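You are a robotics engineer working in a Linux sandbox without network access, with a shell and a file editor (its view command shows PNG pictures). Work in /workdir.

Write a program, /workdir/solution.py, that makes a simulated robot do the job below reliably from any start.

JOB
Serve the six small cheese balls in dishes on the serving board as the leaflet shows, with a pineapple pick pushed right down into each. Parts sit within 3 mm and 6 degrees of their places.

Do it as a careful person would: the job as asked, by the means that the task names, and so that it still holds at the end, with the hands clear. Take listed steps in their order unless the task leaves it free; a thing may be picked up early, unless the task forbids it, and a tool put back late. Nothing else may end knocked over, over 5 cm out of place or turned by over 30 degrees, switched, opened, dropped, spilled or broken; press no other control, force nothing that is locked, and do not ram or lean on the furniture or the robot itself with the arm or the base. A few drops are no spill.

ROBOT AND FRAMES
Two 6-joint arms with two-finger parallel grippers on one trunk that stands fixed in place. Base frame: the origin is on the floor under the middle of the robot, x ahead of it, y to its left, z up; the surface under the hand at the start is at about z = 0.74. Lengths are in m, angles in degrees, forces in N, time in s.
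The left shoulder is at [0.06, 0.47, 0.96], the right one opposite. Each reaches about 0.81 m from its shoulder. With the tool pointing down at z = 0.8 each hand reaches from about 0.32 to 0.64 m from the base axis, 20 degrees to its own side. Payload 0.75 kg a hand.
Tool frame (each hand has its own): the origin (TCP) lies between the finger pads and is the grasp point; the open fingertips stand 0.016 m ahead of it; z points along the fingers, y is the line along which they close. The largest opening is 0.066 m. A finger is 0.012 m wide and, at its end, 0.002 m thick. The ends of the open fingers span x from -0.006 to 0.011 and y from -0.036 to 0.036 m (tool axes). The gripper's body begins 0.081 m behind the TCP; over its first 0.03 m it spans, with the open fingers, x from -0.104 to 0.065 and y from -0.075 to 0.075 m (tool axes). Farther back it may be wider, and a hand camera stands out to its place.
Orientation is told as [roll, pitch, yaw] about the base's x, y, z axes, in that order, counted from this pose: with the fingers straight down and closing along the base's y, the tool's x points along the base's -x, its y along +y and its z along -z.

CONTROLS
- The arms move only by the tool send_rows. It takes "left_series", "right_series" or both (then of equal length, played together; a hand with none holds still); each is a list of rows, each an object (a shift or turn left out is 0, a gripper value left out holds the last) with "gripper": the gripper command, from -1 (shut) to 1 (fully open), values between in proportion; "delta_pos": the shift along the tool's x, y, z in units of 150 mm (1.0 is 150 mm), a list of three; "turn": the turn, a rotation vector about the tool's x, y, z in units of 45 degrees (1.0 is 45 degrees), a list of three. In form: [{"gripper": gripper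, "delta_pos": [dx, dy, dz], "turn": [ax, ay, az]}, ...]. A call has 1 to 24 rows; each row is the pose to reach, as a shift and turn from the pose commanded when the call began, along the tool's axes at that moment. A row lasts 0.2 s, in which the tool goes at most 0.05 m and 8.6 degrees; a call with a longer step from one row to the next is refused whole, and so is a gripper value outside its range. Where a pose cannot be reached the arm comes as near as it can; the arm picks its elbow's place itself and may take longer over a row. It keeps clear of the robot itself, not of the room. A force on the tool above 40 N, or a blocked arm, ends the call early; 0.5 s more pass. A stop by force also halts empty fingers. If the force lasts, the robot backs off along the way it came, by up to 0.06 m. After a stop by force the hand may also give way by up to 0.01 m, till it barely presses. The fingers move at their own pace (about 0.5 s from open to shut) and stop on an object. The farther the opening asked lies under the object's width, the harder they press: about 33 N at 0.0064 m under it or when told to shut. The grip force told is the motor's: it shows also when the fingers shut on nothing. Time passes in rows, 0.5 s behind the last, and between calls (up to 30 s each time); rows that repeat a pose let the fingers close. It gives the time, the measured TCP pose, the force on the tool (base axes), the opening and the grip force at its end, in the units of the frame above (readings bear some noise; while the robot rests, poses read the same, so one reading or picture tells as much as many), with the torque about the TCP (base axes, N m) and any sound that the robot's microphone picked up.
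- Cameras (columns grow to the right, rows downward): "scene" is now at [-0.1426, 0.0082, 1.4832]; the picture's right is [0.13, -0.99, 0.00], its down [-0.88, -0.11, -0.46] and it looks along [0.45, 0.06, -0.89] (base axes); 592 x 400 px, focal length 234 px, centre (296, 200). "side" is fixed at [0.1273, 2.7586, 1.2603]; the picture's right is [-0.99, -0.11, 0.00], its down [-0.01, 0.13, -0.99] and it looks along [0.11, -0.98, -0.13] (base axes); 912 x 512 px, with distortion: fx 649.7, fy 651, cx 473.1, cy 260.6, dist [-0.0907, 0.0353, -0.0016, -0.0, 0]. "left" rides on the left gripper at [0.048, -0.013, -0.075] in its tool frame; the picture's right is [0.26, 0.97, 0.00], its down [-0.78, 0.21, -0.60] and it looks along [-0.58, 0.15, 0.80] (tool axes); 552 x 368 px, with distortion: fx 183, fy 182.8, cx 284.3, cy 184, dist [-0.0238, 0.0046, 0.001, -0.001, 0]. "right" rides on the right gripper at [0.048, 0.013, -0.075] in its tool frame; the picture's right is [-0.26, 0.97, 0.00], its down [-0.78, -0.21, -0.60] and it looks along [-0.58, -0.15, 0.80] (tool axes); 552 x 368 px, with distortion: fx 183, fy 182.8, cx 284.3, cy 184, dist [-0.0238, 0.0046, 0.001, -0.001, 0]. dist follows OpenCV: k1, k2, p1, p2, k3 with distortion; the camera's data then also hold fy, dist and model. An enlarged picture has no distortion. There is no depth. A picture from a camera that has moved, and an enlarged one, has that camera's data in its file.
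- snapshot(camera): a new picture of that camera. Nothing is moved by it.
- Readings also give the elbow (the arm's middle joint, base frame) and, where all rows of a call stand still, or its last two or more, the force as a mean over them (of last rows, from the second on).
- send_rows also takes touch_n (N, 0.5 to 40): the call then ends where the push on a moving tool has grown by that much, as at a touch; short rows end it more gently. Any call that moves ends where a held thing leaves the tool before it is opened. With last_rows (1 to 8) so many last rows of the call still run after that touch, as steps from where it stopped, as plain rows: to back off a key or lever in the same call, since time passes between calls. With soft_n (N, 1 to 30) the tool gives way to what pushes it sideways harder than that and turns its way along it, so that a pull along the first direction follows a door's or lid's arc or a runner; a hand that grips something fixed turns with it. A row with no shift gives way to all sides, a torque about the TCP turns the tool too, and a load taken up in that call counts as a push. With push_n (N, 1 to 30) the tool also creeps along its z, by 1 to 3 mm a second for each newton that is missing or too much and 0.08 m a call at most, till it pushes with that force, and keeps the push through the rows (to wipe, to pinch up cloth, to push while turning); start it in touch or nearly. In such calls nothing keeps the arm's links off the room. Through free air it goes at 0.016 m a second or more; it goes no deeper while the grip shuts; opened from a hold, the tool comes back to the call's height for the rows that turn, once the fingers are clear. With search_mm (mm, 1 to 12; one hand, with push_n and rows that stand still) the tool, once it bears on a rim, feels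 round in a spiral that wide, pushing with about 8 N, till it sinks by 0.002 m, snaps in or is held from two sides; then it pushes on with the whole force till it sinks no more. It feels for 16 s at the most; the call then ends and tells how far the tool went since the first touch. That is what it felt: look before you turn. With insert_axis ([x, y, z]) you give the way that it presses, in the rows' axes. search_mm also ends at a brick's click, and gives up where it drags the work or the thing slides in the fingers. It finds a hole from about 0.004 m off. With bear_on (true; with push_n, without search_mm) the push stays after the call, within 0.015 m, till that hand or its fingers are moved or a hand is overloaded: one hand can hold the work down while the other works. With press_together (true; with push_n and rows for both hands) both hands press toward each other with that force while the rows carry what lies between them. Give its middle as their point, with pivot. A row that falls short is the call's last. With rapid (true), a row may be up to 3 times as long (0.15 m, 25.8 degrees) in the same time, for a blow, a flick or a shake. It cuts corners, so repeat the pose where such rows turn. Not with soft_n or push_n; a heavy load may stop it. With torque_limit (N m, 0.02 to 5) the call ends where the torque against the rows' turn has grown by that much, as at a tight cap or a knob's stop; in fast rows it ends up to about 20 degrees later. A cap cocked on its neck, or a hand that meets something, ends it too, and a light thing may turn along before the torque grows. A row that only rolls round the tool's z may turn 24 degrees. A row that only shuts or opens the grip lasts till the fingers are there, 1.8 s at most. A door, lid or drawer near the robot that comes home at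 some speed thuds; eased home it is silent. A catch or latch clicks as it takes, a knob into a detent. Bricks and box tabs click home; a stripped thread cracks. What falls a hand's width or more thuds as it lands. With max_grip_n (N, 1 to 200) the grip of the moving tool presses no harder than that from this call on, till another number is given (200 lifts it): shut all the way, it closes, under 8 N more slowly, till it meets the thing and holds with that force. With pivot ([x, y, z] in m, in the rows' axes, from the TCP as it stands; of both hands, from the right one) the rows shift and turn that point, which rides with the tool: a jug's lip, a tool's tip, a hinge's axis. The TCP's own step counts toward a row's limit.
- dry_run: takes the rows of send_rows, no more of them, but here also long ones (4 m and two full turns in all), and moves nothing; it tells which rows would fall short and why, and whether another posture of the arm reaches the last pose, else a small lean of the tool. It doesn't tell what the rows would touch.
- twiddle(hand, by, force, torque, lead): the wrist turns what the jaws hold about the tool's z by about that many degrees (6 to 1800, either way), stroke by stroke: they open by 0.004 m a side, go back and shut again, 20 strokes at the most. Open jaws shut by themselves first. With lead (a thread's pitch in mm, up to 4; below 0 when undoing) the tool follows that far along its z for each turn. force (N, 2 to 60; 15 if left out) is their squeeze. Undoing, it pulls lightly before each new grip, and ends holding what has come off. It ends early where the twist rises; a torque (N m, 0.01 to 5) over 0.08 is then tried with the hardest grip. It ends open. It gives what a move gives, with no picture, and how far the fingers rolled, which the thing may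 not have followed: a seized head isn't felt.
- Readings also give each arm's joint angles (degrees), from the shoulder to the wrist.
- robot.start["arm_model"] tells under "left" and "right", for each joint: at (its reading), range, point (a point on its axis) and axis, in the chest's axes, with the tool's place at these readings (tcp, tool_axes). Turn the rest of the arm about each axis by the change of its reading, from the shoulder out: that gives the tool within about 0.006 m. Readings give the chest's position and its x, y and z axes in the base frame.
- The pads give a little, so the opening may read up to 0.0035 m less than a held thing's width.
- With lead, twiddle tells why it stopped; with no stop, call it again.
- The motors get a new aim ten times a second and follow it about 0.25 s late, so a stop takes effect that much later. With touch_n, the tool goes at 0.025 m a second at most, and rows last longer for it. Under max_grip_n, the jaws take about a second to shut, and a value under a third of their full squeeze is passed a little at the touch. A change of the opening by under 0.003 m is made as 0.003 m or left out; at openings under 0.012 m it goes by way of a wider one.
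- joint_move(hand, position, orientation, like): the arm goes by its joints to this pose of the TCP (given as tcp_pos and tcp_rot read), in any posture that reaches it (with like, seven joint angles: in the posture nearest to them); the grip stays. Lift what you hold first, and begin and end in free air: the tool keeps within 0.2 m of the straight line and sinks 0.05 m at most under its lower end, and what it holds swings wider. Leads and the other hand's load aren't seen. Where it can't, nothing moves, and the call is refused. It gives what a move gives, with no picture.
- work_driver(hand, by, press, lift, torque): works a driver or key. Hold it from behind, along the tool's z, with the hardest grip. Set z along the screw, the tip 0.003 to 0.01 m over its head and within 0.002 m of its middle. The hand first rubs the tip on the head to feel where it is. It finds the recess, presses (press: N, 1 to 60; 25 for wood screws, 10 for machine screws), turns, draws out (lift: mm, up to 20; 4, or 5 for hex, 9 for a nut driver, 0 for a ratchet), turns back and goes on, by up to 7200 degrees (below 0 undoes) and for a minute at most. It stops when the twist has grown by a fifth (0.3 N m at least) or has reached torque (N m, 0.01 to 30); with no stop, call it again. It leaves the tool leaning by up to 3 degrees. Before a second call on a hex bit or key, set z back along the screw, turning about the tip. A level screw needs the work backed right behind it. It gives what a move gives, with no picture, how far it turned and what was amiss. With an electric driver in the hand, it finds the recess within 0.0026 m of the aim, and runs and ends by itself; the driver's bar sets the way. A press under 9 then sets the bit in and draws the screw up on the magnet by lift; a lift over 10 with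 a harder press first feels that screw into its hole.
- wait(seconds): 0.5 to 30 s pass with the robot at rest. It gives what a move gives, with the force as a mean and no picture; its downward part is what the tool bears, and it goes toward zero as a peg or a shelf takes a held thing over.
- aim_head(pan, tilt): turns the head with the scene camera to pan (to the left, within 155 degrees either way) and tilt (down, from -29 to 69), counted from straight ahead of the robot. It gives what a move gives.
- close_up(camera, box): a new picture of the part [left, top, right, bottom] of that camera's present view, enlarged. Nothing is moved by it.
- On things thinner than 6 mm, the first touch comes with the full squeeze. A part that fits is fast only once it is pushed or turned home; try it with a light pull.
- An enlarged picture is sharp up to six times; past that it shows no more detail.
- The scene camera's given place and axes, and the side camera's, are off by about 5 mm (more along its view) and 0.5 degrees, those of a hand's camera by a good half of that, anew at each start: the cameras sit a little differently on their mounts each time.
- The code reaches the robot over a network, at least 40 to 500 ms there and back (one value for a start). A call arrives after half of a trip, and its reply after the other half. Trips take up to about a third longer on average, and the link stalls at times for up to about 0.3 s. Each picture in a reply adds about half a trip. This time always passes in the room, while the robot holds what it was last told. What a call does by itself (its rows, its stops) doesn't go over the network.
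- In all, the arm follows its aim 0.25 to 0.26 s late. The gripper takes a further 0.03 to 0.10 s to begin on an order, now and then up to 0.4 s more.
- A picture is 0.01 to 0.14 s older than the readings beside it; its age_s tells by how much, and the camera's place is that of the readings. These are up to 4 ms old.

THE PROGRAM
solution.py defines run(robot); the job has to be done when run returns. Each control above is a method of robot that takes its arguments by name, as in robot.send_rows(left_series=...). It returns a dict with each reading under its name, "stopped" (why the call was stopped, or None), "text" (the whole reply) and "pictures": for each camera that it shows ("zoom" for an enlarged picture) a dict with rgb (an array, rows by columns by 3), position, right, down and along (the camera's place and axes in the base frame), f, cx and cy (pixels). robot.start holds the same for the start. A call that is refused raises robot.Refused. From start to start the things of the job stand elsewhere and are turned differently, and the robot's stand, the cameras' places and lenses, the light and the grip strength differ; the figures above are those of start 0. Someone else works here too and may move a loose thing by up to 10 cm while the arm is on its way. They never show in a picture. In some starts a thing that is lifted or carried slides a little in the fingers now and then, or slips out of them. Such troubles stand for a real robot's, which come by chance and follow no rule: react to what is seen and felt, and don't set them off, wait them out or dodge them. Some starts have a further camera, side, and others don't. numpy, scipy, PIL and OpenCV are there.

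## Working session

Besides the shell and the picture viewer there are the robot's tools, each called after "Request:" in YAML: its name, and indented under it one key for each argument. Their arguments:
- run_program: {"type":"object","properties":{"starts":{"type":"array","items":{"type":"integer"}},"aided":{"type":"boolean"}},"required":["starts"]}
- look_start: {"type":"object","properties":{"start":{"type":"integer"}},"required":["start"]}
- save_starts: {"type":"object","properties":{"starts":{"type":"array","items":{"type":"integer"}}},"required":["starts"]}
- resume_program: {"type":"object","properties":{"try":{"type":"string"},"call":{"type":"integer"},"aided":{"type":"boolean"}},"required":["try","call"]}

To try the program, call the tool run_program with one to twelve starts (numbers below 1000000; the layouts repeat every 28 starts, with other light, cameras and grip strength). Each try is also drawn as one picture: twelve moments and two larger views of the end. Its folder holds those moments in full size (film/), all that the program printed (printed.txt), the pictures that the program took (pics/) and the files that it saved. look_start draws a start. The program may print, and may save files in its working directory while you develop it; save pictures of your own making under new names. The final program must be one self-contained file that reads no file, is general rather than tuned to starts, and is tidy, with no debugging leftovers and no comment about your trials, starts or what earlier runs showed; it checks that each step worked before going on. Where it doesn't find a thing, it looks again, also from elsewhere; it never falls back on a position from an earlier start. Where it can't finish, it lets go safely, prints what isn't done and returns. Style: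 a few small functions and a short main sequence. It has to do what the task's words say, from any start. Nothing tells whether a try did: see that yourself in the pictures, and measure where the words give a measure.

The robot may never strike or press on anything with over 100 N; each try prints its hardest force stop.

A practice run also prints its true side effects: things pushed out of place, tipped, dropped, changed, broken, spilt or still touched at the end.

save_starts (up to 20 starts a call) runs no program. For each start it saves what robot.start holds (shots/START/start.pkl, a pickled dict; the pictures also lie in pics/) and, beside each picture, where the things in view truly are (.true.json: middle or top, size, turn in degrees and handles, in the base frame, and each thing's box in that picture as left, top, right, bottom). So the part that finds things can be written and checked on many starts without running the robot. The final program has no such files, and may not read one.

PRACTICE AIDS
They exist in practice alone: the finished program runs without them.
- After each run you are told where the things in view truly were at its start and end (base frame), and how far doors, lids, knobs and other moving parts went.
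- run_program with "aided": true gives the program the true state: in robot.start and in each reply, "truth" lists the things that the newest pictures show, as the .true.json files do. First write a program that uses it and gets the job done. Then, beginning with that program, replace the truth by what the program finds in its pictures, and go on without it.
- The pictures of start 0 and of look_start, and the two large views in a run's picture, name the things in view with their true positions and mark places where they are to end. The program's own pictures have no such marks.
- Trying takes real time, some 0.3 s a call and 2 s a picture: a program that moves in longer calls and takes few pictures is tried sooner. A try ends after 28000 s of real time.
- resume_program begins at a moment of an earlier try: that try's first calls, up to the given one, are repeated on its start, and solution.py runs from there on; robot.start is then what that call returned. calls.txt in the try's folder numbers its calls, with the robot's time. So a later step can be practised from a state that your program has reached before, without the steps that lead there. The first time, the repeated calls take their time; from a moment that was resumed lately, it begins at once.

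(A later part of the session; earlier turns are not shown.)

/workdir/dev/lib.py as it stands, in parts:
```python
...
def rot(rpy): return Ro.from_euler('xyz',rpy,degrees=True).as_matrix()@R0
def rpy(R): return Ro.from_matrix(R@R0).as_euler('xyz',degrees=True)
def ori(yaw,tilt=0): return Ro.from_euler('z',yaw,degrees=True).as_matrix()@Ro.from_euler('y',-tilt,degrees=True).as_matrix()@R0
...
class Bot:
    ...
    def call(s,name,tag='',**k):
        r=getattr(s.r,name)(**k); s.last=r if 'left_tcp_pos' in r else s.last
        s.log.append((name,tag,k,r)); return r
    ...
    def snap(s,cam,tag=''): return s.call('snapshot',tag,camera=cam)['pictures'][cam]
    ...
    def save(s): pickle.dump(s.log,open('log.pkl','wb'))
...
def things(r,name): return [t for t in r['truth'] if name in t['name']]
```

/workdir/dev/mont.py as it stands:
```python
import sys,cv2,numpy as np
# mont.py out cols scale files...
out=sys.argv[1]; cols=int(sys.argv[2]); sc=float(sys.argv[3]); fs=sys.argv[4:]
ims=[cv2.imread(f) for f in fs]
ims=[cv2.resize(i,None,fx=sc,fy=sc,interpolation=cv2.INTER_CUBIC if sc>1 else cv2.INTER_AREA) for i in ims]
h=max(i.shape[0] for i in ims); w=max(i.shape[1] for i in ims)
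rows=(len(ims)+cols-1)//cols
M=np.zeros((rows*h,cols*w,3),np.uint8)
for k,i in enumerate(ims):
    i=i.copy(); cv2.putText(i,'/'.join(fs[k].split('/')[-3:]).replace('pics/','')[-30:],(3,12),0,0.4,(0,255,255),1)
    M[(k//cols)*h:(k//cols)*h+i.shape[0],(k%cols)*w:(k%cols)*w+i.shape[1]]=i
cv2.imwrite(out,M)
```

```bash
cd /workdir; cat runs/008_start0/out.txt | cut -c1-110; python3 dev/mont.py /tmp/m.png 4 0.85 $(ls runs/008_start0/pics/*.png | grep -v 000_)
```

```text
 2.3 [0.3103, 0.244, 0.8523] [1.0, 1.0, 0.0] F [9.2, -7.1, -3.8] w 0.0659 0.0 None
 4.3 [0.3135, 0.2437, 0.7986] [0.1, -0.1, 0.4] F [2.4, -0.5, 4.8] w 0.0659 0.2 None
 8.4 [0.3133, 0.241, 0.8081] [-1.4, -40.2, 1.1] F [0.9, -1.4, 3.5] w 0.0659 0.0 None
 14.0 [0.3425, 0.0892, 0.8607] [-0.1, 0.1, -44.8] F [-2.5, 3.5, 1.8] w 0.0659 0.1 None
 16.5 [0.3088, 0.1308, 0.7985] [-0.1, 0.0, -45.2] F [8.4, -11.5, -5.1] w 0.0659 0.0 None
small steps
(1, 0, 0) 18.0 [0.3088, 0.1308, 0.7989] [-0.1, -0.1, -45.2] F [1.1, -3.0, -5.1] w 0.0659 0.1 None
(1, 0, 0) 18.9 [0.3101, 0.1318, 0.7993] [-0.1, -0.1, -45.1] F [-2.5, 1.5, -4.7] w 0.0659 0.2 None
(1, 0, 0) 19.9 [0.3132, 0.1314, 0.8009] [-0.1, -0.2, -45.1] F [-3.9, 3.8, -3.4] w 0.0659 0.1 None
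(1, 0, 0) 20.8 [0.3153, 0.1306, 0.8023] [-0.2, -0.5, -45.1] F [-4.8, 5.6, -2.1] w 0.0659 0.0 None
(-1, 0, 0) 21.7 [0.3155, 0.1304, 0.8025] [-0.2, -0.5, -45.1] F [-0.3, 0.4, -3.2] w 0.0659 0.0 None
(-1, 0, 0) 22.6 [0.3155, 0.1304, 0.8026] [-0.2, -0.5, -45.1] F [1.9, -2.8, -1.1] w 0.0659 0.0 None
(-1, 0, 0) 23.5 [0.3137, 0.1305, 0.802] [-0.2, -0.4, -45.1] F [6.5, -8.3, -2.3] w 0.0659 0.0 None
(-1, 0, 0) 24.4 [0.3107, 0.1308, 0.8004] [-0.1, -0.2, -45.1] F [8.0, -10.3, -4.3] w 0.0659 0.2 None
(0, 1, 0) 25.3 [0.3098, 0.1321, 0.7996] [-0.1, 0.0, -45.1] F [8.5, -10.9, -5.6] w 0.0659 0.2 None
(0, 1, 0) 26.2 [0.3094, 0.1334, 0.7988] [-0.1, -0.1, -45.1] F [8.1, -11.0, -6.4] w 0.0659 0.1 None
(0, 1, 0) 27.1 [0.3094, 0.135, 0.7993] [-0.1, -0.1, -45.1] F [7.9, -9.9, -4.6] w 0.0659 0.0 None
(0, 1, 0) 28.0 [0.3089, 0.1372, 0.7987] [-0.1, -0.1, -45.1] F [8.6, -11.1, -5.2] w 0.0659 0.0 None
(0, -1, 0) 28.9 [0.3089, 0.1373, 0.7988] [-0.1, -0.1, -45.1] F [2.6, -5.0, -5.2] w 0.0659 0.1 None
(0, -1, 0) 29.8 [0.309, 0.1372, 0.7991] [-0.1, -0.1, -45.1] F [-1.9, 2.9, -5.1] w 0.0659 0.0 None
(0, -1, 0) 30.7 [0.3095, 0.1344, 0.8008] [-0.2, -0.4, -45.1] F [-2.8, 5.6, -3.6] w 0.0659 0.0 None
(0, -1, 0) 31.6 [0.3106, 0.1313, 0.8031] [-0.2, -0.7, -45.1] F [-4.9, 7.8, -0.8] w 0.0659 0.1 None
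(0, 0, 1) 32.5 [0.3102, 0.1318, 0.8034] [-0.2, -0.5, -45.1] F [-4.4, 5.7, -2.5] w 0.0659 0.2 None
(0, 0, 1) 33.5 [0.31, 0.1321, 0.8043] [-0.1, -0.2, -45.1] F [-2.7, 4.2, -4.7] w 0.0659 0.0 None
(0, 0, 1) 34.3 [0.3098, 0.1323, 0.8045] [-0.1, -0.1, -45.1] F [-1.0, 1.5, -5.5] w 0.0659 0.1 None
(0, 0, 1) 35.2 [0.3093, 0.1327, 0.8048] [-0.1, 0.1, -45.1] F [0.5, -1.9, -6.6] w 0.0659 0.1 None
(0, 0, -1) 36.1 [0.3093, 0.1327, 0.805] [-0.1, 0.1, -45.1] F [0.4, -0.8, -5.5] w 0.0659 0.2 None
(0, 0, -1) 37.0 [0.3095, 0.1322, 0.8052] [-0.1, 0.0, -45.1] F [-0.7, 0.2, -1.8] w 0.0659 0.0 None
(0, 0, -1) 38.0 [0.3102, 0.1315, 0.8053] [-0.1, -0.3, -45.1] F [-0.9, 1.5, -0.2] w 0.0659 0.1 None
(0, 0, -1) 38.9 [0.3107, 0.1304, 0.8052] [-0.2, -0.6, -45.1] F [1.0, -0.7, 1.7] w 0.0659 0.0 None
 42.4 [0.3389, -0.3007, 0.8796] [0.0, 0.4, 0.2] F [1.5, 0.8, 4.4] w 0.0659 0.0 None
 44.7 [0.306, -0.3105, 0.8093] [-0.1, -0.1, -0.2] F [1.7, 0.3, 4.5] w 0.0659 0.0 None
 48.6 [0.4811, -0.3137, 0.8402] [0.0, 0.0, -10.2] F [-10.0, -3.7, 0.4] w 0.0659 0.0 None
 52.0 [0.4596, -0.3135, 0.8305] [-0.2, -35.3, -9.3] F [8.6, 5.9, -5.8] w 0.0659 0.1 None
 54.4 [0.4552, -0.3162, 0.856] [-0.6, -34.9, -9.1] F [-0.4, -1.1, -7.7] w 0.0 25.2 None
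40.782225370407104
```

View /tmp/m.png

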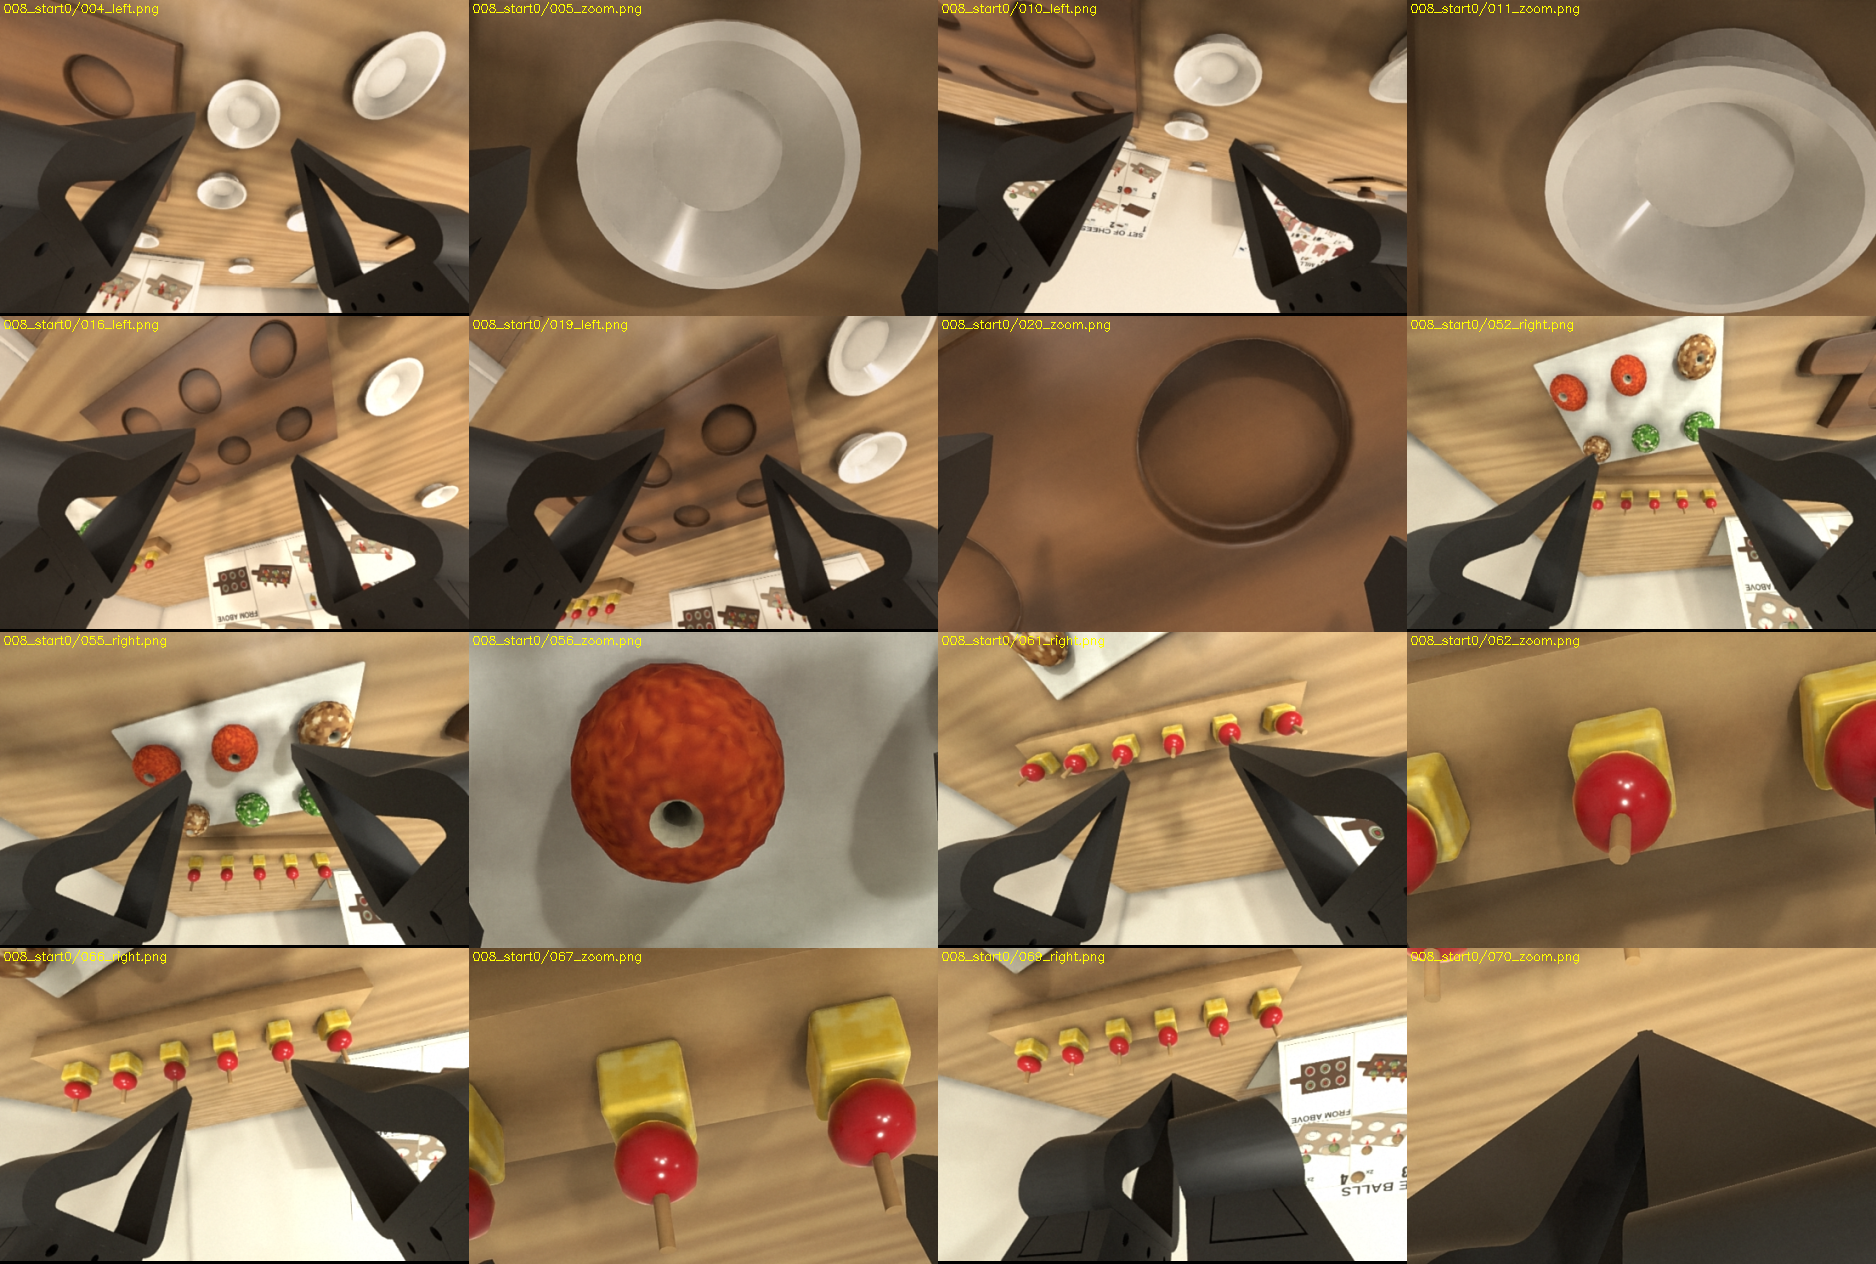

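```bash
cd /workdir; cat > dev/vis.py <<'E'
import numpy as np, cv2, json
def load(path):
    c=json.load(open(path[:-4]+'.json')); c={k:(np.array(v) if isinstance(v,list) else v) for k,v in c.items()}
    c['rgb']=cv2.imread(path)[:,:,::-1].copy(); return c
def proj(c,P):
    d=np.asarray(P,float)-c['position']; z=d@c['along']; x=d@c['right']/z; y=d@c['down']/z
    if 'dist' in c:
        k1,k2,p1,p2,k3=c['dist']; r2=x*x+y*y; g=1+k1*r2+k2*r2*r2+k3*r2**3
        x,y=x*g+2*p1*x*y+p2*(r2+2*x*x), y*g+p1*(r2+2*y*y)+2*p2*x*y
    return np.stack([c['cx']+c['f']*x,c['cy']+c.get('fy',c['f'])*y],-1)
def rect(c,o,ex,ey,w,h,res):
    X,Y=np.meshgrid((np.arange(w)-w/2)*res,(np.arange(h)-h/2)*res)
    P=np.array(o)+X[...,None]*np.array(ex)+Y[...,None]*np.array(ey)
    uv=proj(c,P).astype(np.float32)
    return cv2.remap(c['rgb'],uv[...,0],uv[...,1],cv2.INTER_CUBIC)
def grid(im,step):
    im=im.copy(); h,w=im.shape[:2]
    for x in np.arange(w/2%step,w,step): im[::4,int(x)]=(0,255,255)
    for y in np.arange(h/2%step,h,step): im[int(y),::4]=(0,255,255)
    return im
E
cat > /tmp/a.py <<'E'
import sys; sys.path.insert(0,'dev')
from vis import *
c=load('runs/005_start0/pics/008_zoom.png')
a=np.radians(-96); ex=np.array([np.cos(a),np.sin(a),0]); ey=np.array([np.sin(a),-np.cos(a),0])
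im=rect(c,[0.341,0.031,0.758],ex,ey,1400,800,0.00025)
im=np.clip(im*1.6,0,255).astype(np.uint8)
cv2.imwrite('/tmp/m.png',grid(im,200)[:,:,::-1])
E
python3 /tmp/a.py; cat runs/008_start0/pics/004_left.json runs/008_start0/pics/005_zoom.json
```

```text
{"position": [0.2649, 0.2313, 0.8731], "right": [-0.2623, 0.965, 0.0014], "down": [0.7736, 0.2094, 0.5981], "along": [0.5768, 0.158, -0.8015], "f": 183.0, "cx": 284.3, "cy": 184.0, "fy": 182.8, "dist": [-0.0238, 0.0046, 0.001, -0.001, 0], "model": "radial", "age_s": 0.032}{"position": [0.2649, 0.2313, 0.8731], "right": [-0.2623, 0.965, 0.0015], "down": [0.7736, 0.2093, 0.598], "along": [0.5768, 0.158, -0.8015], "f": 714.3, "cx": 283.5, "cy": 377.5, "age_s": 0.032}
```

View /tmp/m.png

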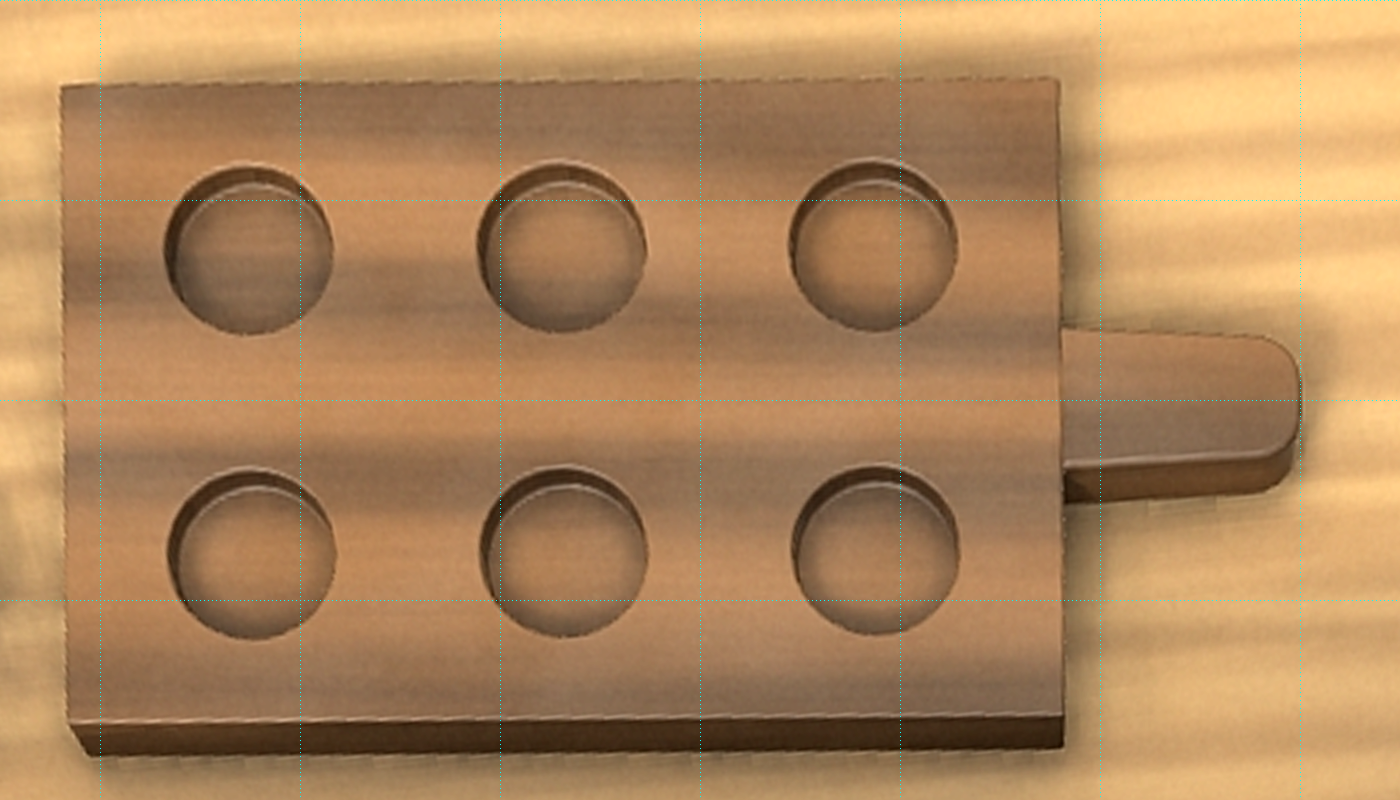

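```bash
cd /workdir; cat > dev/kin.py <<'E'
import numpy as np
from scipy.spatial.transform import Rotation as Ro
SH={'left':np.array([0.06,0.47,0.96]),'right':np.array([0.06,-0.47,0.96])}
UP,FORE,WR=np.hypot(0.3,0.06),0.3,0.2
TOOL=np.array([[0,0,1],[0,1,0],[-1,0,0.]])
def fk(h,q):
    A=Ro.from_euler('ZY',[q[0],q[1]]).as_matrix(); B=Ro.from_euler('ZY',[q[0],q[1]+q[2]]).as_matrix()
    R=B@Ro.from_euler('XYX',q[3:]).as_matrix()@TOOL
    return SH[h]+UP*A[:,0]+FORE*B[:,0]+WR*R[:,2],R
def ik(h,p,R):
    w=p-WR*R[:,2]-SH[h]; D=np.linalg.norm(w)
    q0=np.arctan2(w[1],w[0])
    q2=np.arccos(np.clip((D*D-UP**2-FORE**2)/(2*UP*FORE),-1,1))
    q1=-np.arcsin(w[2]/D)-np.arctan2(FORE*np.sin(q2),UP+FORE*np.cos(q2))
    B=Ro.from_euler('ZY',[q0,q1+q2]).as_matrix()
    return np.r_[q0,q1,q2,Ro.from_matrix(B.T@R@TOOL.T).as_euler('XYX')]
E
cat >> dev/lib.py <<'E'
from kin import *
class Bot2(Bot):
    def jm(s,h,p,R):
        r=s.call('joint_move',hand=h,position=list(map(float,p)),orientation=list(map(float,rpy(R)))); s.cmd[h]=(np.array(p,float),R); r['cmd']=(h,)+s.cmd[h]; return r
    def path(s,h,poses,grip=None,**k):
        p0,R0_=s.cmd[h]
        rows=[{'delta_pos':list(map(float,R0_.T@(p-p0)/0.15)),'turn':list(map(float,Ro.from_matrix(R0_.T@R).as_rotvec(degrees=True)/45))} for p,R in poses]
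        if grip is not None: rows[0]['gripper']=grip
        r=s.call('send_rows',**{h+'_series':rows},**k); s.cmd[h]=poses[-1]; r['cmd']=(h,)+tuple(s.cmd[h]); return r
    def line(s,h,p,R,step=0.04,hold=0,**k):
        p0,R0_=s.cmd[h]; p=np.array(p,float); w=Ro.from_matrix(R0_.T@R).as_rotvec()
        n=int(min(24-hold,max(1,np.ceil(np.linalg.norm(p-p0)/step),np.ceil(np.linalg.norm(w)/0.12))))
        P=[(p0+(p-p0)*(i+1)/n,R0_@Ro.from_rotvec(w*(i+1)/n).as_matrix()) for i in range(n)]
        return s.path(h,P+[P[-1]]*hold,**k)
E
cat > solution.py <<'E'
import sys; sys.path.insert(0,'/workdir/dev')
from lib import *
def run(robot):
    sys.stdout=open('out.txt','w',buffering=1)
    b=Bot2(robot); t0=time.time(); rng=np.random.default_rng(1)
    bd=np.array(things(robot.start,'board')[0]['centre'])
    for h,sg in (('left',1),('right',-1)):
        b.jm(h,[0.3,sg*0.25,0.95],ori(0))
        for k in range(16):
            while 1:
                az=np.degrees(np.arctan2(bd[1]-SH[h][1],bd[0]-0.06))
                R=ori(az+rng.uniform(-50,50),rng.choice([0,0,15,30]))
                p=bd+[rng.uniform(-.03,.08),rng.uniform(-.07,.07),rng.uniform(0.07,0.15)]
                q=ik(h,p,R)
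                if q[2]>0.4 and q[1]<-0.2: break
            b.line(h,p,R,hold=2); b.snap(h,'cal')
            if k%4==3:
                for sgn in (1,-1,1):
                    b.path(h,[fk(h,q+sgn*0.03*np.array([1,1,-1,1,1,1])),fk(h,q+sgn*0.015*np.array([1,1,-1,1,1,1]))]+[fk(h,q)]*3); b.snap(h,'rev')
        p=np.array([0.38,sg*0.08,0.88]); R=ori(-sg*30,10); q=ik(h,p,R)
        b.line(h,p,R,hold=2)
        d=np.radians([0.15,0.15,-0.2,0.3,0.3,0.3])
        for k in list(range(1,9))+list(range(7,-9,-1))+list(range(-7,1)):
            b.path(h,[fk(h,q+k*d)]*2)['ramp']=k
        b.line(h,[0.3,sg*0.35,1.0],ori(0))
    b.save(); print(time.time()-t0)
E
```

```text
(no output)
```

Request:
run_program:
  starts: [0,2]
  aided: true

```text
start 0: the program ran to its end; ended at 217 s after 182 calls; force stops 0; side effects: none; picture: runs/009_start0/film.png
truly, at the start (base frame, m): serving board middle [0.341, 0.031, 0.749], turned -96.0 degrees; tasting dish middle [0.263, 0.339, 0.749], turned -157.0 degrees; pecan cheese ball middle [0.304, -0.242, 0.762], turned -88.0 degrees; tasting dish middle [0.313, 0.243, 0.749], turned -76.0 degrees; chive cheese ball middle [0.376, -0.239, 0.762], turned -88.0 degrees; tasting dish middle [0.444, 0.366, 0.749], turned 106.0 degrees; paprika cheese ball middle [0.306, -0.31, 0.762], turned -88.0 degrees; tasting dish middle [0.408, 0.241, 0.749], turned -96.0 degrees; paprika cheese ball middle [0.309, -0.378, 0.762], turned -88.0 degrees; tasting dish middle [0.659, 0.32, 0.749], turned 166.0 degrees; pecan cheese ball middle [0.381, -0.375, 0.762], turned -88.0 degrees; tasting dish middle [0.547, 0.132, 0.749], turned -150.0 degrees; chive cheese ball middle [0.378, -0.307, 0.762], turned -88.0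 degrees; pineapple pick middle [0.496, -0.225, 0.775], turned -100.0 degrees; pineapple pick middle [0.488, -0.27, 0.775], turned -100.0 degrees; pineapple pick middle [0.48, -0.314, 0.775], turned -100.0 degrees
truly, at the end (base frame, m): serving board middle [0.289, -0.041, 0.749], turned -95.0 degrees; tasting dish middle [0.263, 0.339, 0.749], turned -157.0 degrees; pecan cheese ball middle [0.304, -0.242, 0.762], turned -88.0 degrees; tasting dish middle [0.313, 0.243, 0.749], turned -76.0 degrees; chive cheese ball middle [0.376, -0.239, 0.762], turned -88.0 degrees; tasting dish middle [0.444, 0.366, 0.749], turned 106.0 degrees; paprika cheese ball middle [0.306, -0.31, 0.762], turned -88.0 degrees; tasting dish middle [0.408, 0.241, 0.749], turned -96.0 degrees; paprika cheese ball middle [0.309, -0.378, 0.762], turned -88.0 degrees; tasting dish middle [0.659, 0.32, 0.749], turned 166.0 degrees; pecan cheese ball middle [0.381, -0.375, 0.762], turned -88.0 degrees; tasting dish middle [0.547, 0.132, 0.749], turned -150.0 degrees; chive cheese ball middle [0.378, -0.307, 0.762], turned -88.0 degrees; pineapple pick middle [0.496, -0.225, 0.775], turned -100.0 degrees; pineapple pick middle [0.488, -0.27, 0.775], turned -100.0 degrees; pineapple pick middle [0.48, -0.314, 0.775], turned -100.0 degrees

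start 2: the program ran to its end; ended at 214 s after 182 calls; force stops 0; side effects: none; picture: runs/009_start2/film.png
truly, at the start (base frame, m): serving board middle [0.45, 0.07, 0.749], turned 0.0 degrees; tasting dish middle [0.286, 0.372, 0.749], turned -61.0 degrees; pecan cheese ball middle [0.327, -0.2, 0.762], turned -91.0 degrees; tasting dish middle [0.288, 0.215, 0.749], turned 163.0 degrees; chive cheese ball middle [0.399, -0.202, 0.762], turned -91.0 degrees; tasting dish middle [0.406, 0.443, 0.749], turned 170.0 degrees; paprika cheese ball middle [0.326, -0.268, 0.762], turned -91.0 degrees; tasting dish middle [0.404, 0.294, 0.749], turned -5.0 degrees; paprika cheese ball middle [0.324, -0.336, 0.762], turned -91.0 degrees; tasting dish middle [0.507, 0.427, 0.749], turned -107.0 degrees; pecan cheese ball middle [0.396, -0.338, 0.762], turned -91.0 degrees; tasting dish middle [0.591, 0.21, 0.749], turned -29.0 degrees; chive cheese ball middle [0.398, -0.27, 0.762], turned -91.0 degrees; pineapple pick middle [0.558, -0.113, 0.775], turned -101.0 degrees; pineapple pick middle [0.549, -0.158, 0.775], turned -101.0 degrees; pineapple pick middle [0.54, -0.202, 0.775], turned -101.0 degrees
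truly, at the end (base frame, m): serving board middle [0.45, 0.07, 0.749], turned 0.0 degrees; tasting dish middle [0.286, 0.372, 0.749], turned -61.0 degrees; pecan cheese ball middle [0.327, -0.2, 0.762], turned -91.0 degrees; tasting dish middle [0.288, 0.215, 0.749], turned 163.0 degrees; chive cheese ball middle [0.399, -0.202, 0.762], turned -91.0 degrees; tasting dish middle [0.406, 0.443, 0.749], turned 170.0 degrees; paprika cheese ball middle [0.326, -0.268, 0.762], turned -91.0 degrees; tasting dish middle [0.404, 0.294, 0.749], turned -5.0 degrees; paprika cheese ball middle [0.324, -0.336, 0.762], turned -91.0 degrees; tasting dish middle [0.507, 0.427, 0.749], turned -107.0 degrees; pecan cheese ball middle [0.396, -0.338, 0.762], turned -91.0 degrees; tasting dish middle [0.591, 0.21, 0.749], turned -29.0 degrees; chive cheese ball middle [0.398, -0.27, 0.762], turned -91.0 degrees; pineapple pick middle [0.558, -0.113, 0.775], turned -101.0 degrees; pineapple pick middle [0.549, -0.158, 0.775], turned -101.0 degrees; pineapple pick middle [0.54, -0.202, 0.775], turned -101.0 degrees
```

```bash
cd /workdir; cat runs/009_start*/out.txt; cat > /tmp/a.py <<'E'
import sys; sys.path.insert(0,'dev')
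from lib import *
import matplotlib; 
E
python3 /tmp/a.py 2>&1 | tail -1; cat > /tmp/a.py <<'E'
import sys; sys.path.insert(0,'dev')
from lib import *
np.set_printoptions(precision=2,suppress=True,linewidth=160,sign=' ')
L=pickle.load(open('runs/009_start0/log.pkl','rb'))
prev=None
for i,(n,tag,k,r) in enumerate(L):
    if 'cmd' not in r: continue
    h,p,R=r['cmd']; qc=ik(h,p,R); q=ik(h,np.array(r[h+'_tcp_pos']),rot(r[h+'_tcp_rot']))
    if h=='left' and prev is not None and (('ramp' not in r) or r['ramp']%2==0):
        nx=L[i+1][3] if L[i+1][0]=='snapshot' else None
        s=''
        if nx: s=np.degrees(ik(h,np.array(nx[h+'_tcp_pos']),rot(nx[h+'_tcp_rot']))-q)[:3]
        print(r.get('ramp',''),'dq',np.degrees(qc-prev).round(0),'err',np.degrees(q-qc),s)
    prev=qc
print(np.degrees(q),r[h+'_joint angles'])
E
python3 /tmp/a.py
```

```text
138.13730335235596
136.2178339958191
ModuleNotFoundError: No module named 'matplotlib'Traceback (most recent call last):
  File "/tmp/a.py", line 12, in <module>
    if nx: s=np.degrees(ik(h,np.array(nx[h+'_tcp_pos']),rot(nx[h+'_tcp_rot']))-q)[:3]
                                      ~~^^^^^^^^^^^^^^
KeyError: 'left_tcp_pos'
```

```bash
cd /workdir; sed -i "s/        if nx: s=.*/        pass/" /tmp/a.py; python3 /tmp/a.py; python3 -c "
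import pickle
L=pickle.load(open('runs/009_start0/log.pkl','rb'))
print([ (list(r),r['text']) for n,t,k,r in L if n=='snapshot'][0])"
```

```text
 dq [-12.  20.   3.  -4. -53.  48.] err [ 0.18  0.55  0.71  0.21  0.14 -0.37] 
 dq [  4.  14. -29. -10.  17.  19.] err [ 0.08  0.08  1.29  0.29 -0.11 -0.22] 
 dq [  3.   3. -10. -17.  22.  48.] err [-0.08  0.31  0.92  0.28  0.03 -0.27] 
 dq [ -7.   0.   7.  11. -20. -37.] err [ 0.2   0.43  0.08 -0.12  0.08  0.15] 
 dq [ 0.  0.  0.  0.  0. -0.] err [ 0.11  1.53  0.07  0.07  0.37  0.28] 
 dq [ 0.  0.  0.  0.  0.  0.] err [-0.1   0.73  0.72 -0.05  0.21 -0.18] 
 dq [ 0.  0.  0.  0.  0.  0.] err [ 0.1   1.56  0.07  0.03  0.48  0.49] 
 dq [  3.   8. -20.  10.  27.   3.] err [-0.01  0.56  0.57 -0.2   0.11  0.02] 
 dq [  3.   1.  -5.  10.  15. -79.] err [-0.03  0.72  0.32 -0.16  0.25  0.11] 
 dq [  1.  -2.  11. -10. -22.  76.] err [-0.15  1.54  0.04  0.33  0.12 -0.13] 
 dq [ -4.  -0. -14.  10.  26. -43.] err [ 0.14  1.14  0.62 -0.17 -0.17  0.34] 
 dq [ 0.  0.  0.  0. -0. -0.] err [-0.25  1.79  0.22  0.05  0.2  -0.08] 
 dq [ 0.  0.  0.  0.  0.  0.] err [ 0.04  0.92  0.61 -0.38 -0.07 -0.12] 
 dq [ 0.  0.  0.  0.  0.  0.] err [-0.22  1.7  -0.08  0.2   0.21 -0.08] 
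 dq [ -4.   3.  -1. -12. -12.  58.] err [ 0.15  0.57  0.64  0.16 -0.03  0.01] 
 dq [ -4.  -6.   8.  22.  -4. -93.] err [ 0.17  1.57  0.97 -0.28 -0.25  0.  ] 
 dq [  4.   3.  -5. -10.  -1.  42.] err [-0.15  0.11  1.59  0.4  -0.6  -0.35] 
 dq [ -1.  -0.   0.   5.   0. -20.] err [ 0.14  0.55  0.54  0.05  0.3   0.09] 
 dq [-0.  0.  0. -0.  0. -0.] err [-0.03  1.58  0.15  0.05  0.39 -0.03] 
 dq [ 0.  0.  0.  0.  0.  0.] err [ 0.07  0.86  0.89 -0.24 -0.04  0.01] 
 dq [ 0.  0.  0.  0.  0.  0.] err [-0.04  1.5   0.49  0.17  0.16 -0.11] 
 dq [ 8. -5.  7. -5. 13. 59.] err [-0.07  2.02  0.12 -0.2  -0.02 -0.08] 
 dq [-13.  18. -30.  -0.  12. -41.] err [-0.06  0.38  0.85  0.09 -0.13  0.35] 
 dq [  2.  -8.  16.  -0.  -8. -23.] err [-0.02  2.34  0.01 -0.11  0.12  0.33] 
 dq [  1.  -6.  19.  23. -37. -21.] err [-0.01  1.99  0.58 -0.55 -0.09  0.39] 
 dq [ 0.  0.  0.  0. -0.  0.] err [-0.02  1.98  0.05  0.18  0.35  0.33] 
 dq [ 0.  0.  0.  0.  0.  0.] err [-0.01  0.96  0.89 -0.29 -0.3   0.1 ] 
 dq [ 0.  0.  0.  0.  0.  0.] err [ 0.03  1.66 -0.16 -0.45  0.43  0.34] 
 dq [  7. -12.  12. -18.  14.  21.] err [ 0.18  2.12 -0.55 -0.11  0.22  0.05] 
2 dq [ 0.  0. -0.  0.  0.  0.] err [ 0.    1.82 -0.22  0.02  0.17 -0.02] 
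4 dq [ 0.  0. -0.  0.  0.  0.] err [-0.1   1.41  0.31 -0.31  0.27  0.05] 
6 dq [ 0.  0. -0.  0.  0.  0.] err [-0.13  1.08  0.65 -0.24 -0.14  0.07] 
8 dq [ 0.  0. -0.  0.  0.  0.] err [ 0.13  0.8   0.86 -0.63 -0.35  0.44] 
6 dq [-0. -0.  0. -0. -0. -0.] err [ 0.05  1.05  0.4   0.05  0.24  0.02] 
4 dq [-0. -0.  0. -0. -0. -0.] err [-0.04  1.4  -0.05  0.23  0.32 -0.36] 
2 dq [-0. -0.  0. -0. -0. -0.] err [ 0.03  1.67 -0.14  0.24  0.42  0.3 ] 
0 dq [-0. -0.  0. -0. -0. -0.] err [ 0.08  1.9  -0.07  0.18  0.41 -0.12] 
-2 dq [-0. -0.  0. -0. -0. -0.] err [ 0.11  1.97  0.19  0.39  0.09  0.09] 
-4 dq [-0. -0.  0. -0. -0. -0.] err [ 0.13  2.06  0.04 -0.01  0.16  0.37] 
-6 dq [-0. -0.  0. -0. -0. -0.] err [ 0.09  1.94 -0.02  0.25  0.35  0.23] 
-8 dq [-0. -0.  0. -0. -0. -0.] err [ 0.1   1.96 -0.05  0.18  0.33  0.13] 
-6 dq [ 0.  0. -0.  0.  0.  0.] err [ 0.04  1.58  0.53 -0.44 -0.35  0.27] 
-4 dq [ 0.  0. -0.  0.  0.  0.] err [-0.09  1.21  0.95 -0.29 -0.47  0.21] 
-2 dq [ 0.  0. -0.  0.  0.  0.] err [-0.15  0.9   1.08 -0.1  -0.35 -0.08] 
0 dq [ 0.  0. -0.  0.  0.  0.] err [-0.12  0.62  1.06 -0.41 -0.43 -0.1 ] 
 dq [ 26. -44.  34.  -4.  20.  -2.] err [-0.26  0.93  0.05  0.04 -0.17 -0.07] 
[ 26.56 -93.52 106.58  -0.28  77.52  26.52] [26.6, -14.7, 0.0, 117.8, -0.2, 77.5, 26.5]
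(['stopped', 'text', 'taken', 'truth', 'pictures'], 'taken')
```

```bash
cd /workdir; cat > dev/bfit.py <<'E'
from vis import *
from scipy.spatial.transform import Rotation as Ro
from scipy.ndimage import map_coordinates
REC=np.array([[x,y,0] for y in (0.038,-0.038) for x in (-0.078,0,0.078)])
def circle(c,r,n):
    a=np.arange(n)*2*np.pi/n; N=np.c_[np.cos(a),np.sin(a),0*a]; return c+r*N,N
def board_model(rr=0.0213):
    P=[];N=[]
    for c in REC:
        p,n=circle(c,rr,40); P.append(p);N.append(n)
    for s in (1,-1):
        x=np.linspace(-.12,.12,50); P.append(np.c_[x,0*x+s*.08,0*x]); N.append(np.tile([0,s,0],(50,1)))
        y=np.linspace(-.075,.075,32); y=y[abs(y)>0.022] if s>0 else y; P.append(np.c_[0*y+s*.125,y,0*y]); N.append(np.tile([s,0,0],(len(y),1)))
    return np.vstack(P),np.vstack(N).astype(float)
def moved(c,x,about):
    R=Ro.from_rotvec(x[3:]).as_matrix(); d=dict(c)
    d['position']=about+R@(c['position']-about)+x[:3]
    for k in ('right','down','along'): d[k]=R@c[k]
    return d
def grads(c,sig):
    L=np.log(cv2.GaussianBlur(c['rgb'].astype(np.float32),(0,0),sig)+8)
    return cv2.Sobel(L,cv2.CV_32F,1,0)/8,cv2.Sobel(L,cv2.CV_32F,0,1)/8
def samp(im,uv): 
    uv=uv.astype(np.float32); sh=uv.shape[:-1]
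    o=cv2.remap(im,uv[...,0].reshape(sh[0],-1),uv[...,1].reshape(sh[0],-1),cv2.INTER_LINEAR); return o.reshape(sh+im.shape[2:])
def normals(c,P,N):
    T=np.cross([0,0,1],N); uv=proj(c,P); t=proj(c,P+1e-4*T)-uv; n=np.stack([t[...,1],-t[...,0]],-1); return uv,n/np.linalg.norm(n,axis=-1,keepdims=True)
def fit(c,P,N,about,x0=None,coarse=True):
    x=np.zeros(6) if x0 is None else x0.copy()
    ok=(cv2.erode((cv2.GaussianBlur(c['rgb'].astype(np.float32),(0,0),1.5)@np.array([1,0,-1.],np.float32)>14).astype(np.uint8),np.ones((5,5)))).astype(np.float32)
    if coarse:
        gx,gy=grads(c,1.2); gx*=ok[...,None]; gy*=ok[...,None]; best=(-1,)
        for a in np.radians(np.arange(-8,8.1,2)):
          for dz in (-.012,0,.012):
            base=moved(c,np.r_[0,0,dz,0,0,a],about); uv,n=normals(base,P,N)
            for b1 in np.radians(np.arange(-7,7.1,0.6)):
                C=[moved(base,np.r_[0,0,0,b1,b2,0],about) for b2 in np.radians(np.arange(-7,7.1,0.6))]
                U=np.array([proj(k,P[::2]) for k in C])
                g=np.abs((samp(gx,U)*n[::2,0,None]+samp(gy,U)*n[::2,1,None]).mean(-1)); sc=np.minimum(g,0.05).sum(1); j=sc.argmax()
                if sc[j]>best[0]: best=(sc[j],np.r_[0,0,dz,(Ro.from_rotvec([b1,np.radians(-7+0.6*j),0])*Ro.from_rotvec([0,0,a])).as_rotvec()])
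        x=best[1]
    gx,gy=grads(c,0.7); gx*=ok[...,None]; gy*=ok[...,None]
    for L in (6,6,4,4,3,2,2,1.5,1.5):
        k=moved(c,x,about); uv,n=normals(k,P,N); t=np.linspace(-L,L,25)
        U=uv[:,None]+t[None,:,None]*n[:,None]
        g=np.linalg.norm(samp(gx,U)*n[:,None,0,None]+samp(gy,U)*n[:,None,1,None],axis=-1)
        j=g.argmax(1); gm=g.max(1); good=(gm>0.03)&(j>0)&(j<24)&((P-k['position'])@k['along']>0.03)
        tgt=uv+t[j][:,None]*n
        for it in range(4):
            u0=proj(moved(c,x,about),P); r=((tgt-u0)*n).sum(1)
            J=np.stack([((proj(moved(c,x+e*1e-5,about),P)-u0)*n).sum(1)/1e-5 for e in np.eye(6)],1)
            w=good/(1+(r/(L/4))**2)**2
            Pr=np.diag([1/.01**2]*3+[1/.07**2]*3)
            x=x+np.linalg.solve(J.T@(J*w[:,None])+Pr,J.T@(w*r)-Pr@x)
    return x,w.sum(),proj(moved(c,x,about),P),w
E
cat > /tmp/a.py <<'E'
import sys; sys.path.insert(0,'dev')
from lib import *
from bfit import *
np.set_printoptions(precision=1,suppress=True,linewidth=160,sign=' ')
run=sys.argv[1]
L=pickle.load(open(f'runs/{run}/log.pkl','rb')); out=[]; ims=[]
for i,(n,tag,k,r) in enumerate(L):
    if n!='snapshot': continue
    h=k['camera']; c=r['pictures'][h]; pr=L[i-1][3]; p=np.array(pr[h+'_tcp_pos']); R=rot(pr[h+'_tcp_rot'])
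    bs=things(r,'board')
    if bs: b=bs[0]
    A=Ro.from_euler('z',b['yaw'],degrees=True).as_matrix(); o=np.array(b['centre'])+A@[-.03,0,.009]
    P,N=board_model(); P=P@A.T+o; N=N@A.T
    x,ws,uv,w=fit(c,P,N,p,None if tag=='cal' else x,tag=='cal')
    q=ik(h,p,R); out.append((h,tag,q,p,R,x,ws,ik(h,*pr['cmd'][1:])))
    az=Ro.from_euler('z',q[0]).as_matrix()
    print(h[0],tag,np.degrees(q).round(0).astype(int),'dp',az.T@x[:3]*1000,'dr',np.degrees(az.T@x[3:]),int(ws))
    if tag=='cal':
        im=c['rgb'][:,:,::-1].copy()
        for (u,v),ww in zip(uv,w):
            if 0<u<551 and 0<v<367: im[int(round(v)),int(round(u))]=(0,255,0) if ww>.3 else (255,0,255)
        ims.append(im)
pickle.dump(out,open(f'/tmp/{run}.pkl','wb'))
cv2.imwrite('/tmp/m.png',np.vstack([np.hstack(ims[r*6:r*6+6:2]) for r in range(3)]))
E
time python3 /tmp/a.py 009_start2
```

```text
l cal [-41 -55  96  -4  21   7] dp [ -3.6 -11.5   6.5] dr [ 1.6 -1.3 -1.3] 117
l cal [-40 -39  63 -10  38  20] dp [-2.2 -7.7  4.6] dr [ 1.5 -1.  -0.8] 53
l cal [-38 -36  54 -28  59  67] dp [-5.  -2.5  1.8] dr [ 2.6 -0.5  0.4] 89
l cal [-44 -36  63 -17  39  32] dp [-2.6 -8.3  3.7] dr [ 2.5 -1.  -0.3] 67
l rev [-44 -36  62 -16  39  31] dp [-2.8 -7.9  4. ] dr [ 2.2 -1.  -0.3] 62
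l rev [-44 -37  63 -17  39  32] dp [-2.6 -8.4  3.9] dr [ 2.5 -0.9 -0.2] 57
l rev [-44 -36  62 -16  39  32] dp [-2.9 -7.9  4.4] dr [ 2.2 -1.  -0.5] 57
l cal [-42 -25  34  -9  70  36] dp [-0.6 -5.9  5.4] dr [ 3.2 -0.7  0.6] 90
l cal [-38 -25  38  -8  64  33] dp [-1.6 -5.8  5.8] dr [ 3.  -0.8  0.3] 65
l cal [-45 -23  28 -11  77  48] dp [-0.6 -4.8  4.8] dr [ 3.2 -0.7  0.8] 78
l cal [-48 -29  36   9  72 -40] dp [ 4.1 -8.8  8.8] dr [ 2.8 -1.5  0.2] 75
l rev [-49 -27  35  10  73 -40] dp [ 5.9 -9.4  7.1] dr [ 3.2 -0.8  0.2] 72
l rev [-48 -28  36   9  73 -40] dp [ 4.3 -8.3  8.1] dr [ 2.8 -1.4  0.2] 73
l rev [-49 -27  35   9  73 -40] dp [ 4.5 -8.4  7.8] dr [ 2.9 -1.5  0.2] 80
l cal [-45 -23  26   0  74  -1] dp [-0.3 -7.1  7.3] dr [ 2.6 -1.6  0.4] 43
l cal [-46 -23  26   5  74 -20] dp [ 0.7 -8.4  8.2] dr [ 2.5 -1.8 -0.2] 51
l cal [-38 -24  28   0  89  39] dp [ 0.4 -4.2  6.4] dr [ 3.2 -1.2  0.7] 129
l cal [-49 -28  43  21  52 -43] dp [  5.7 -11.5   7.8] dr [ 1.9 -0.7 -0.3] 46
l rev [-49 -27  42  21  53 -43] dp [  5.6 -11.7   7.9] dr [ 2.1 -0.9 -0.3] 48
l rev [-49 -27  43  20  52 -43] dp [  5.4 -11.8   7.6] dr [ 2.  -0.7 -0.2] 45
l rev [-49 -26  41  20  53 -43] dp [  5.5 -11.9   8.2] dr [ 1.9 -0.8 -0.4] 46
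l cal [-55 -26  42  26  60 -58] dp [  5.9 -12.2   9.7] dr [ 2.3 -1.8 -0.8] 75
l cal [-37 -27  34   0  84 -33] dp [ 3.4 -6.5  6.9] dr [ 3.3 -1.1  0.4] 77
l cal [-40 -42  75 -10  47  38] dp [-3.2 -4.5  8.9] dr [ 1.8  0.2 -0.6] 71
l cal [-55 -42  74  31  40 -62] dp [  5.7 -15.5   8.7] dr [ 1.8 -1.3 -1.3] 106
l rev [-55 -41  73  30  41 -61] dp [  5.7 -15.7   8. ] dr [ 2.2 -1.4 -1.6] 104
l rev [-54 -42  74  30  40 -61] dp [  5.3 -15.9   8.1] dr [ 2.2 -1.4 -1.7] 105
l rev [-54 -41  73  30  41 -61] dp [  5.7 -15.7   8.4] dr [ 2.1 -1.3 -1.5] 106
r cal [ 47 -24  36   7  66 -28] dp [-3.  -9.   1.3] dr [-1.4  2.2  1.3] 115
r cal [ 48 -24  39  12  49 -24] dp [-2.5 -6.9 -1. ] dr [-1.3  2.4  2. ] 92
r cal [ 55 -26  42 -10  47  19] dp [-4.  -8.5  0.7] dr [-1.5  2.3  1.1] 80
r cal [ 47 -34  62  22  39 -43] dp [-4.3 -5.4 -1. ] dr [-0.9  2.   2.1] 102
r rev [ 47 -34  62  23  39 -43] dp [-4.  -6.1 -0.9] dr [-0.5  2.   2.3] 116
r rev [ 47 -35  64  23  38 -44] dp [-3.7 -6.1 -0.7] dr [-0.7  2.1  2.2] 121
r rev [ 47 -34  63  23  39 -43] dp [-4.3 -5.7 -0.9] dr [-0.7  1.9  2.1] 120
r cal [ 62 -21  36 -28  61  66] dp [-3.2 -1.8  1.5] dr [-4.7  1.6 -2.6] 41
r cal [ 50 -27  45   6  60 -24] dp [ 0.5 -1.8  8.5] dr [-3.6  4.9  1.5] 55
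r cal [ 46 -26  41  14  49 -28] dp [-3.6 -7.2 -1. ] dr [-1.1  1.9  1.6] 92
r cal [ 54 -28  43   8  48 -16] dp [-4.9 -7.8 -1. ] dr [-1.3  2.   1.4] 120
r rev [ 54 -28  44   8  47 -16] dp [-4.8 -8.4 -1.1] dr [-1.1  2.   1.5] 107
r rev [ 53 -30  45   8  47 -16] dp [-4.7 -7.9 -0.8] dr [-1.3  2.   1.4] 105
r rev [ 54 -29  45   8  47 -16] dp [-5.  -7.1 -1. ] dr [-1.4  1.9  1.3] 117
r cal [ 55 -20  30 -17  56  36] dp [-3.9 -8.9  1.6] dr [-1.6  2.2  0.5] 66
r cal [ 60 -24  44 -23  50  47] dp [-1.  -3.3  8. ] dr [-0.8  4.3 -2.8] 45
r cal [ 56 -22  31   2  52  -4] dp [-4.4 -7.7 -0.7] dr [-1.6  2.   1. ] 88
r cal [ 55 -39  62  -7  39  13] dp [-5.3 -8.2  0.3] dr [-1.5  2.1  1.2] 110
r rev [ 55 -39  62  -7  40  13] dp [-5.3 -8.6  0.4] dr [-1.5  2.2  1.4] 127
r rev [ 55 -40  62  -7  40  13] dp [-5.3 -8.9  0.1] dr [-1.4  2.   1.3] 117
r rev [ 55 -39  61  -7  40  13] dp [-5.5 -8.7  0.5] dr [-1.4  2.2  1.4] 123
r cal [ 54 -21  25 -20  65  45] dp [-5.2 -7.9  2.6] dr [-1.8  1.8  0.3] 54
r cal [ 53 -20  33 -12  50  25] dp [-3.2 -9.1  0.3] dr [-1.5  2.4  0.9] 59
r cal [ 47 -21  37  27  59 -63] dp [-0.8 -0.  -0.6] dr [-2.8  2.7  0.8] 56
r cal [ 56 -19  25 -17  60  35] dp [-5.3 -7.5  2. ] dr [-1.9  2.   0.3] 69
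r rev [ 56 -17  23 -16  61  35] dp [-4.6 -7.8  0.8] dr [-2.   1.8 -0. ] 62
r rev [ 56 -18  24 -17  60  35] dp [-5.2 -7.   1.7] dr [-2.2  2.  -0.1] 56
r rev [ 56 -17  23 -16  61  35] dp [-5.  -7.1  1.9] dr [-2.1  2.1  0.1] 60/workdir/dev/bfit.py:24: RuntimeWarning: overflow encountered in cast
  uv=uv.astype(np.float32); sh=uv.shape[:-1]

real	0m40.134s
user	0m39.741s
sys	0m0.360s
```

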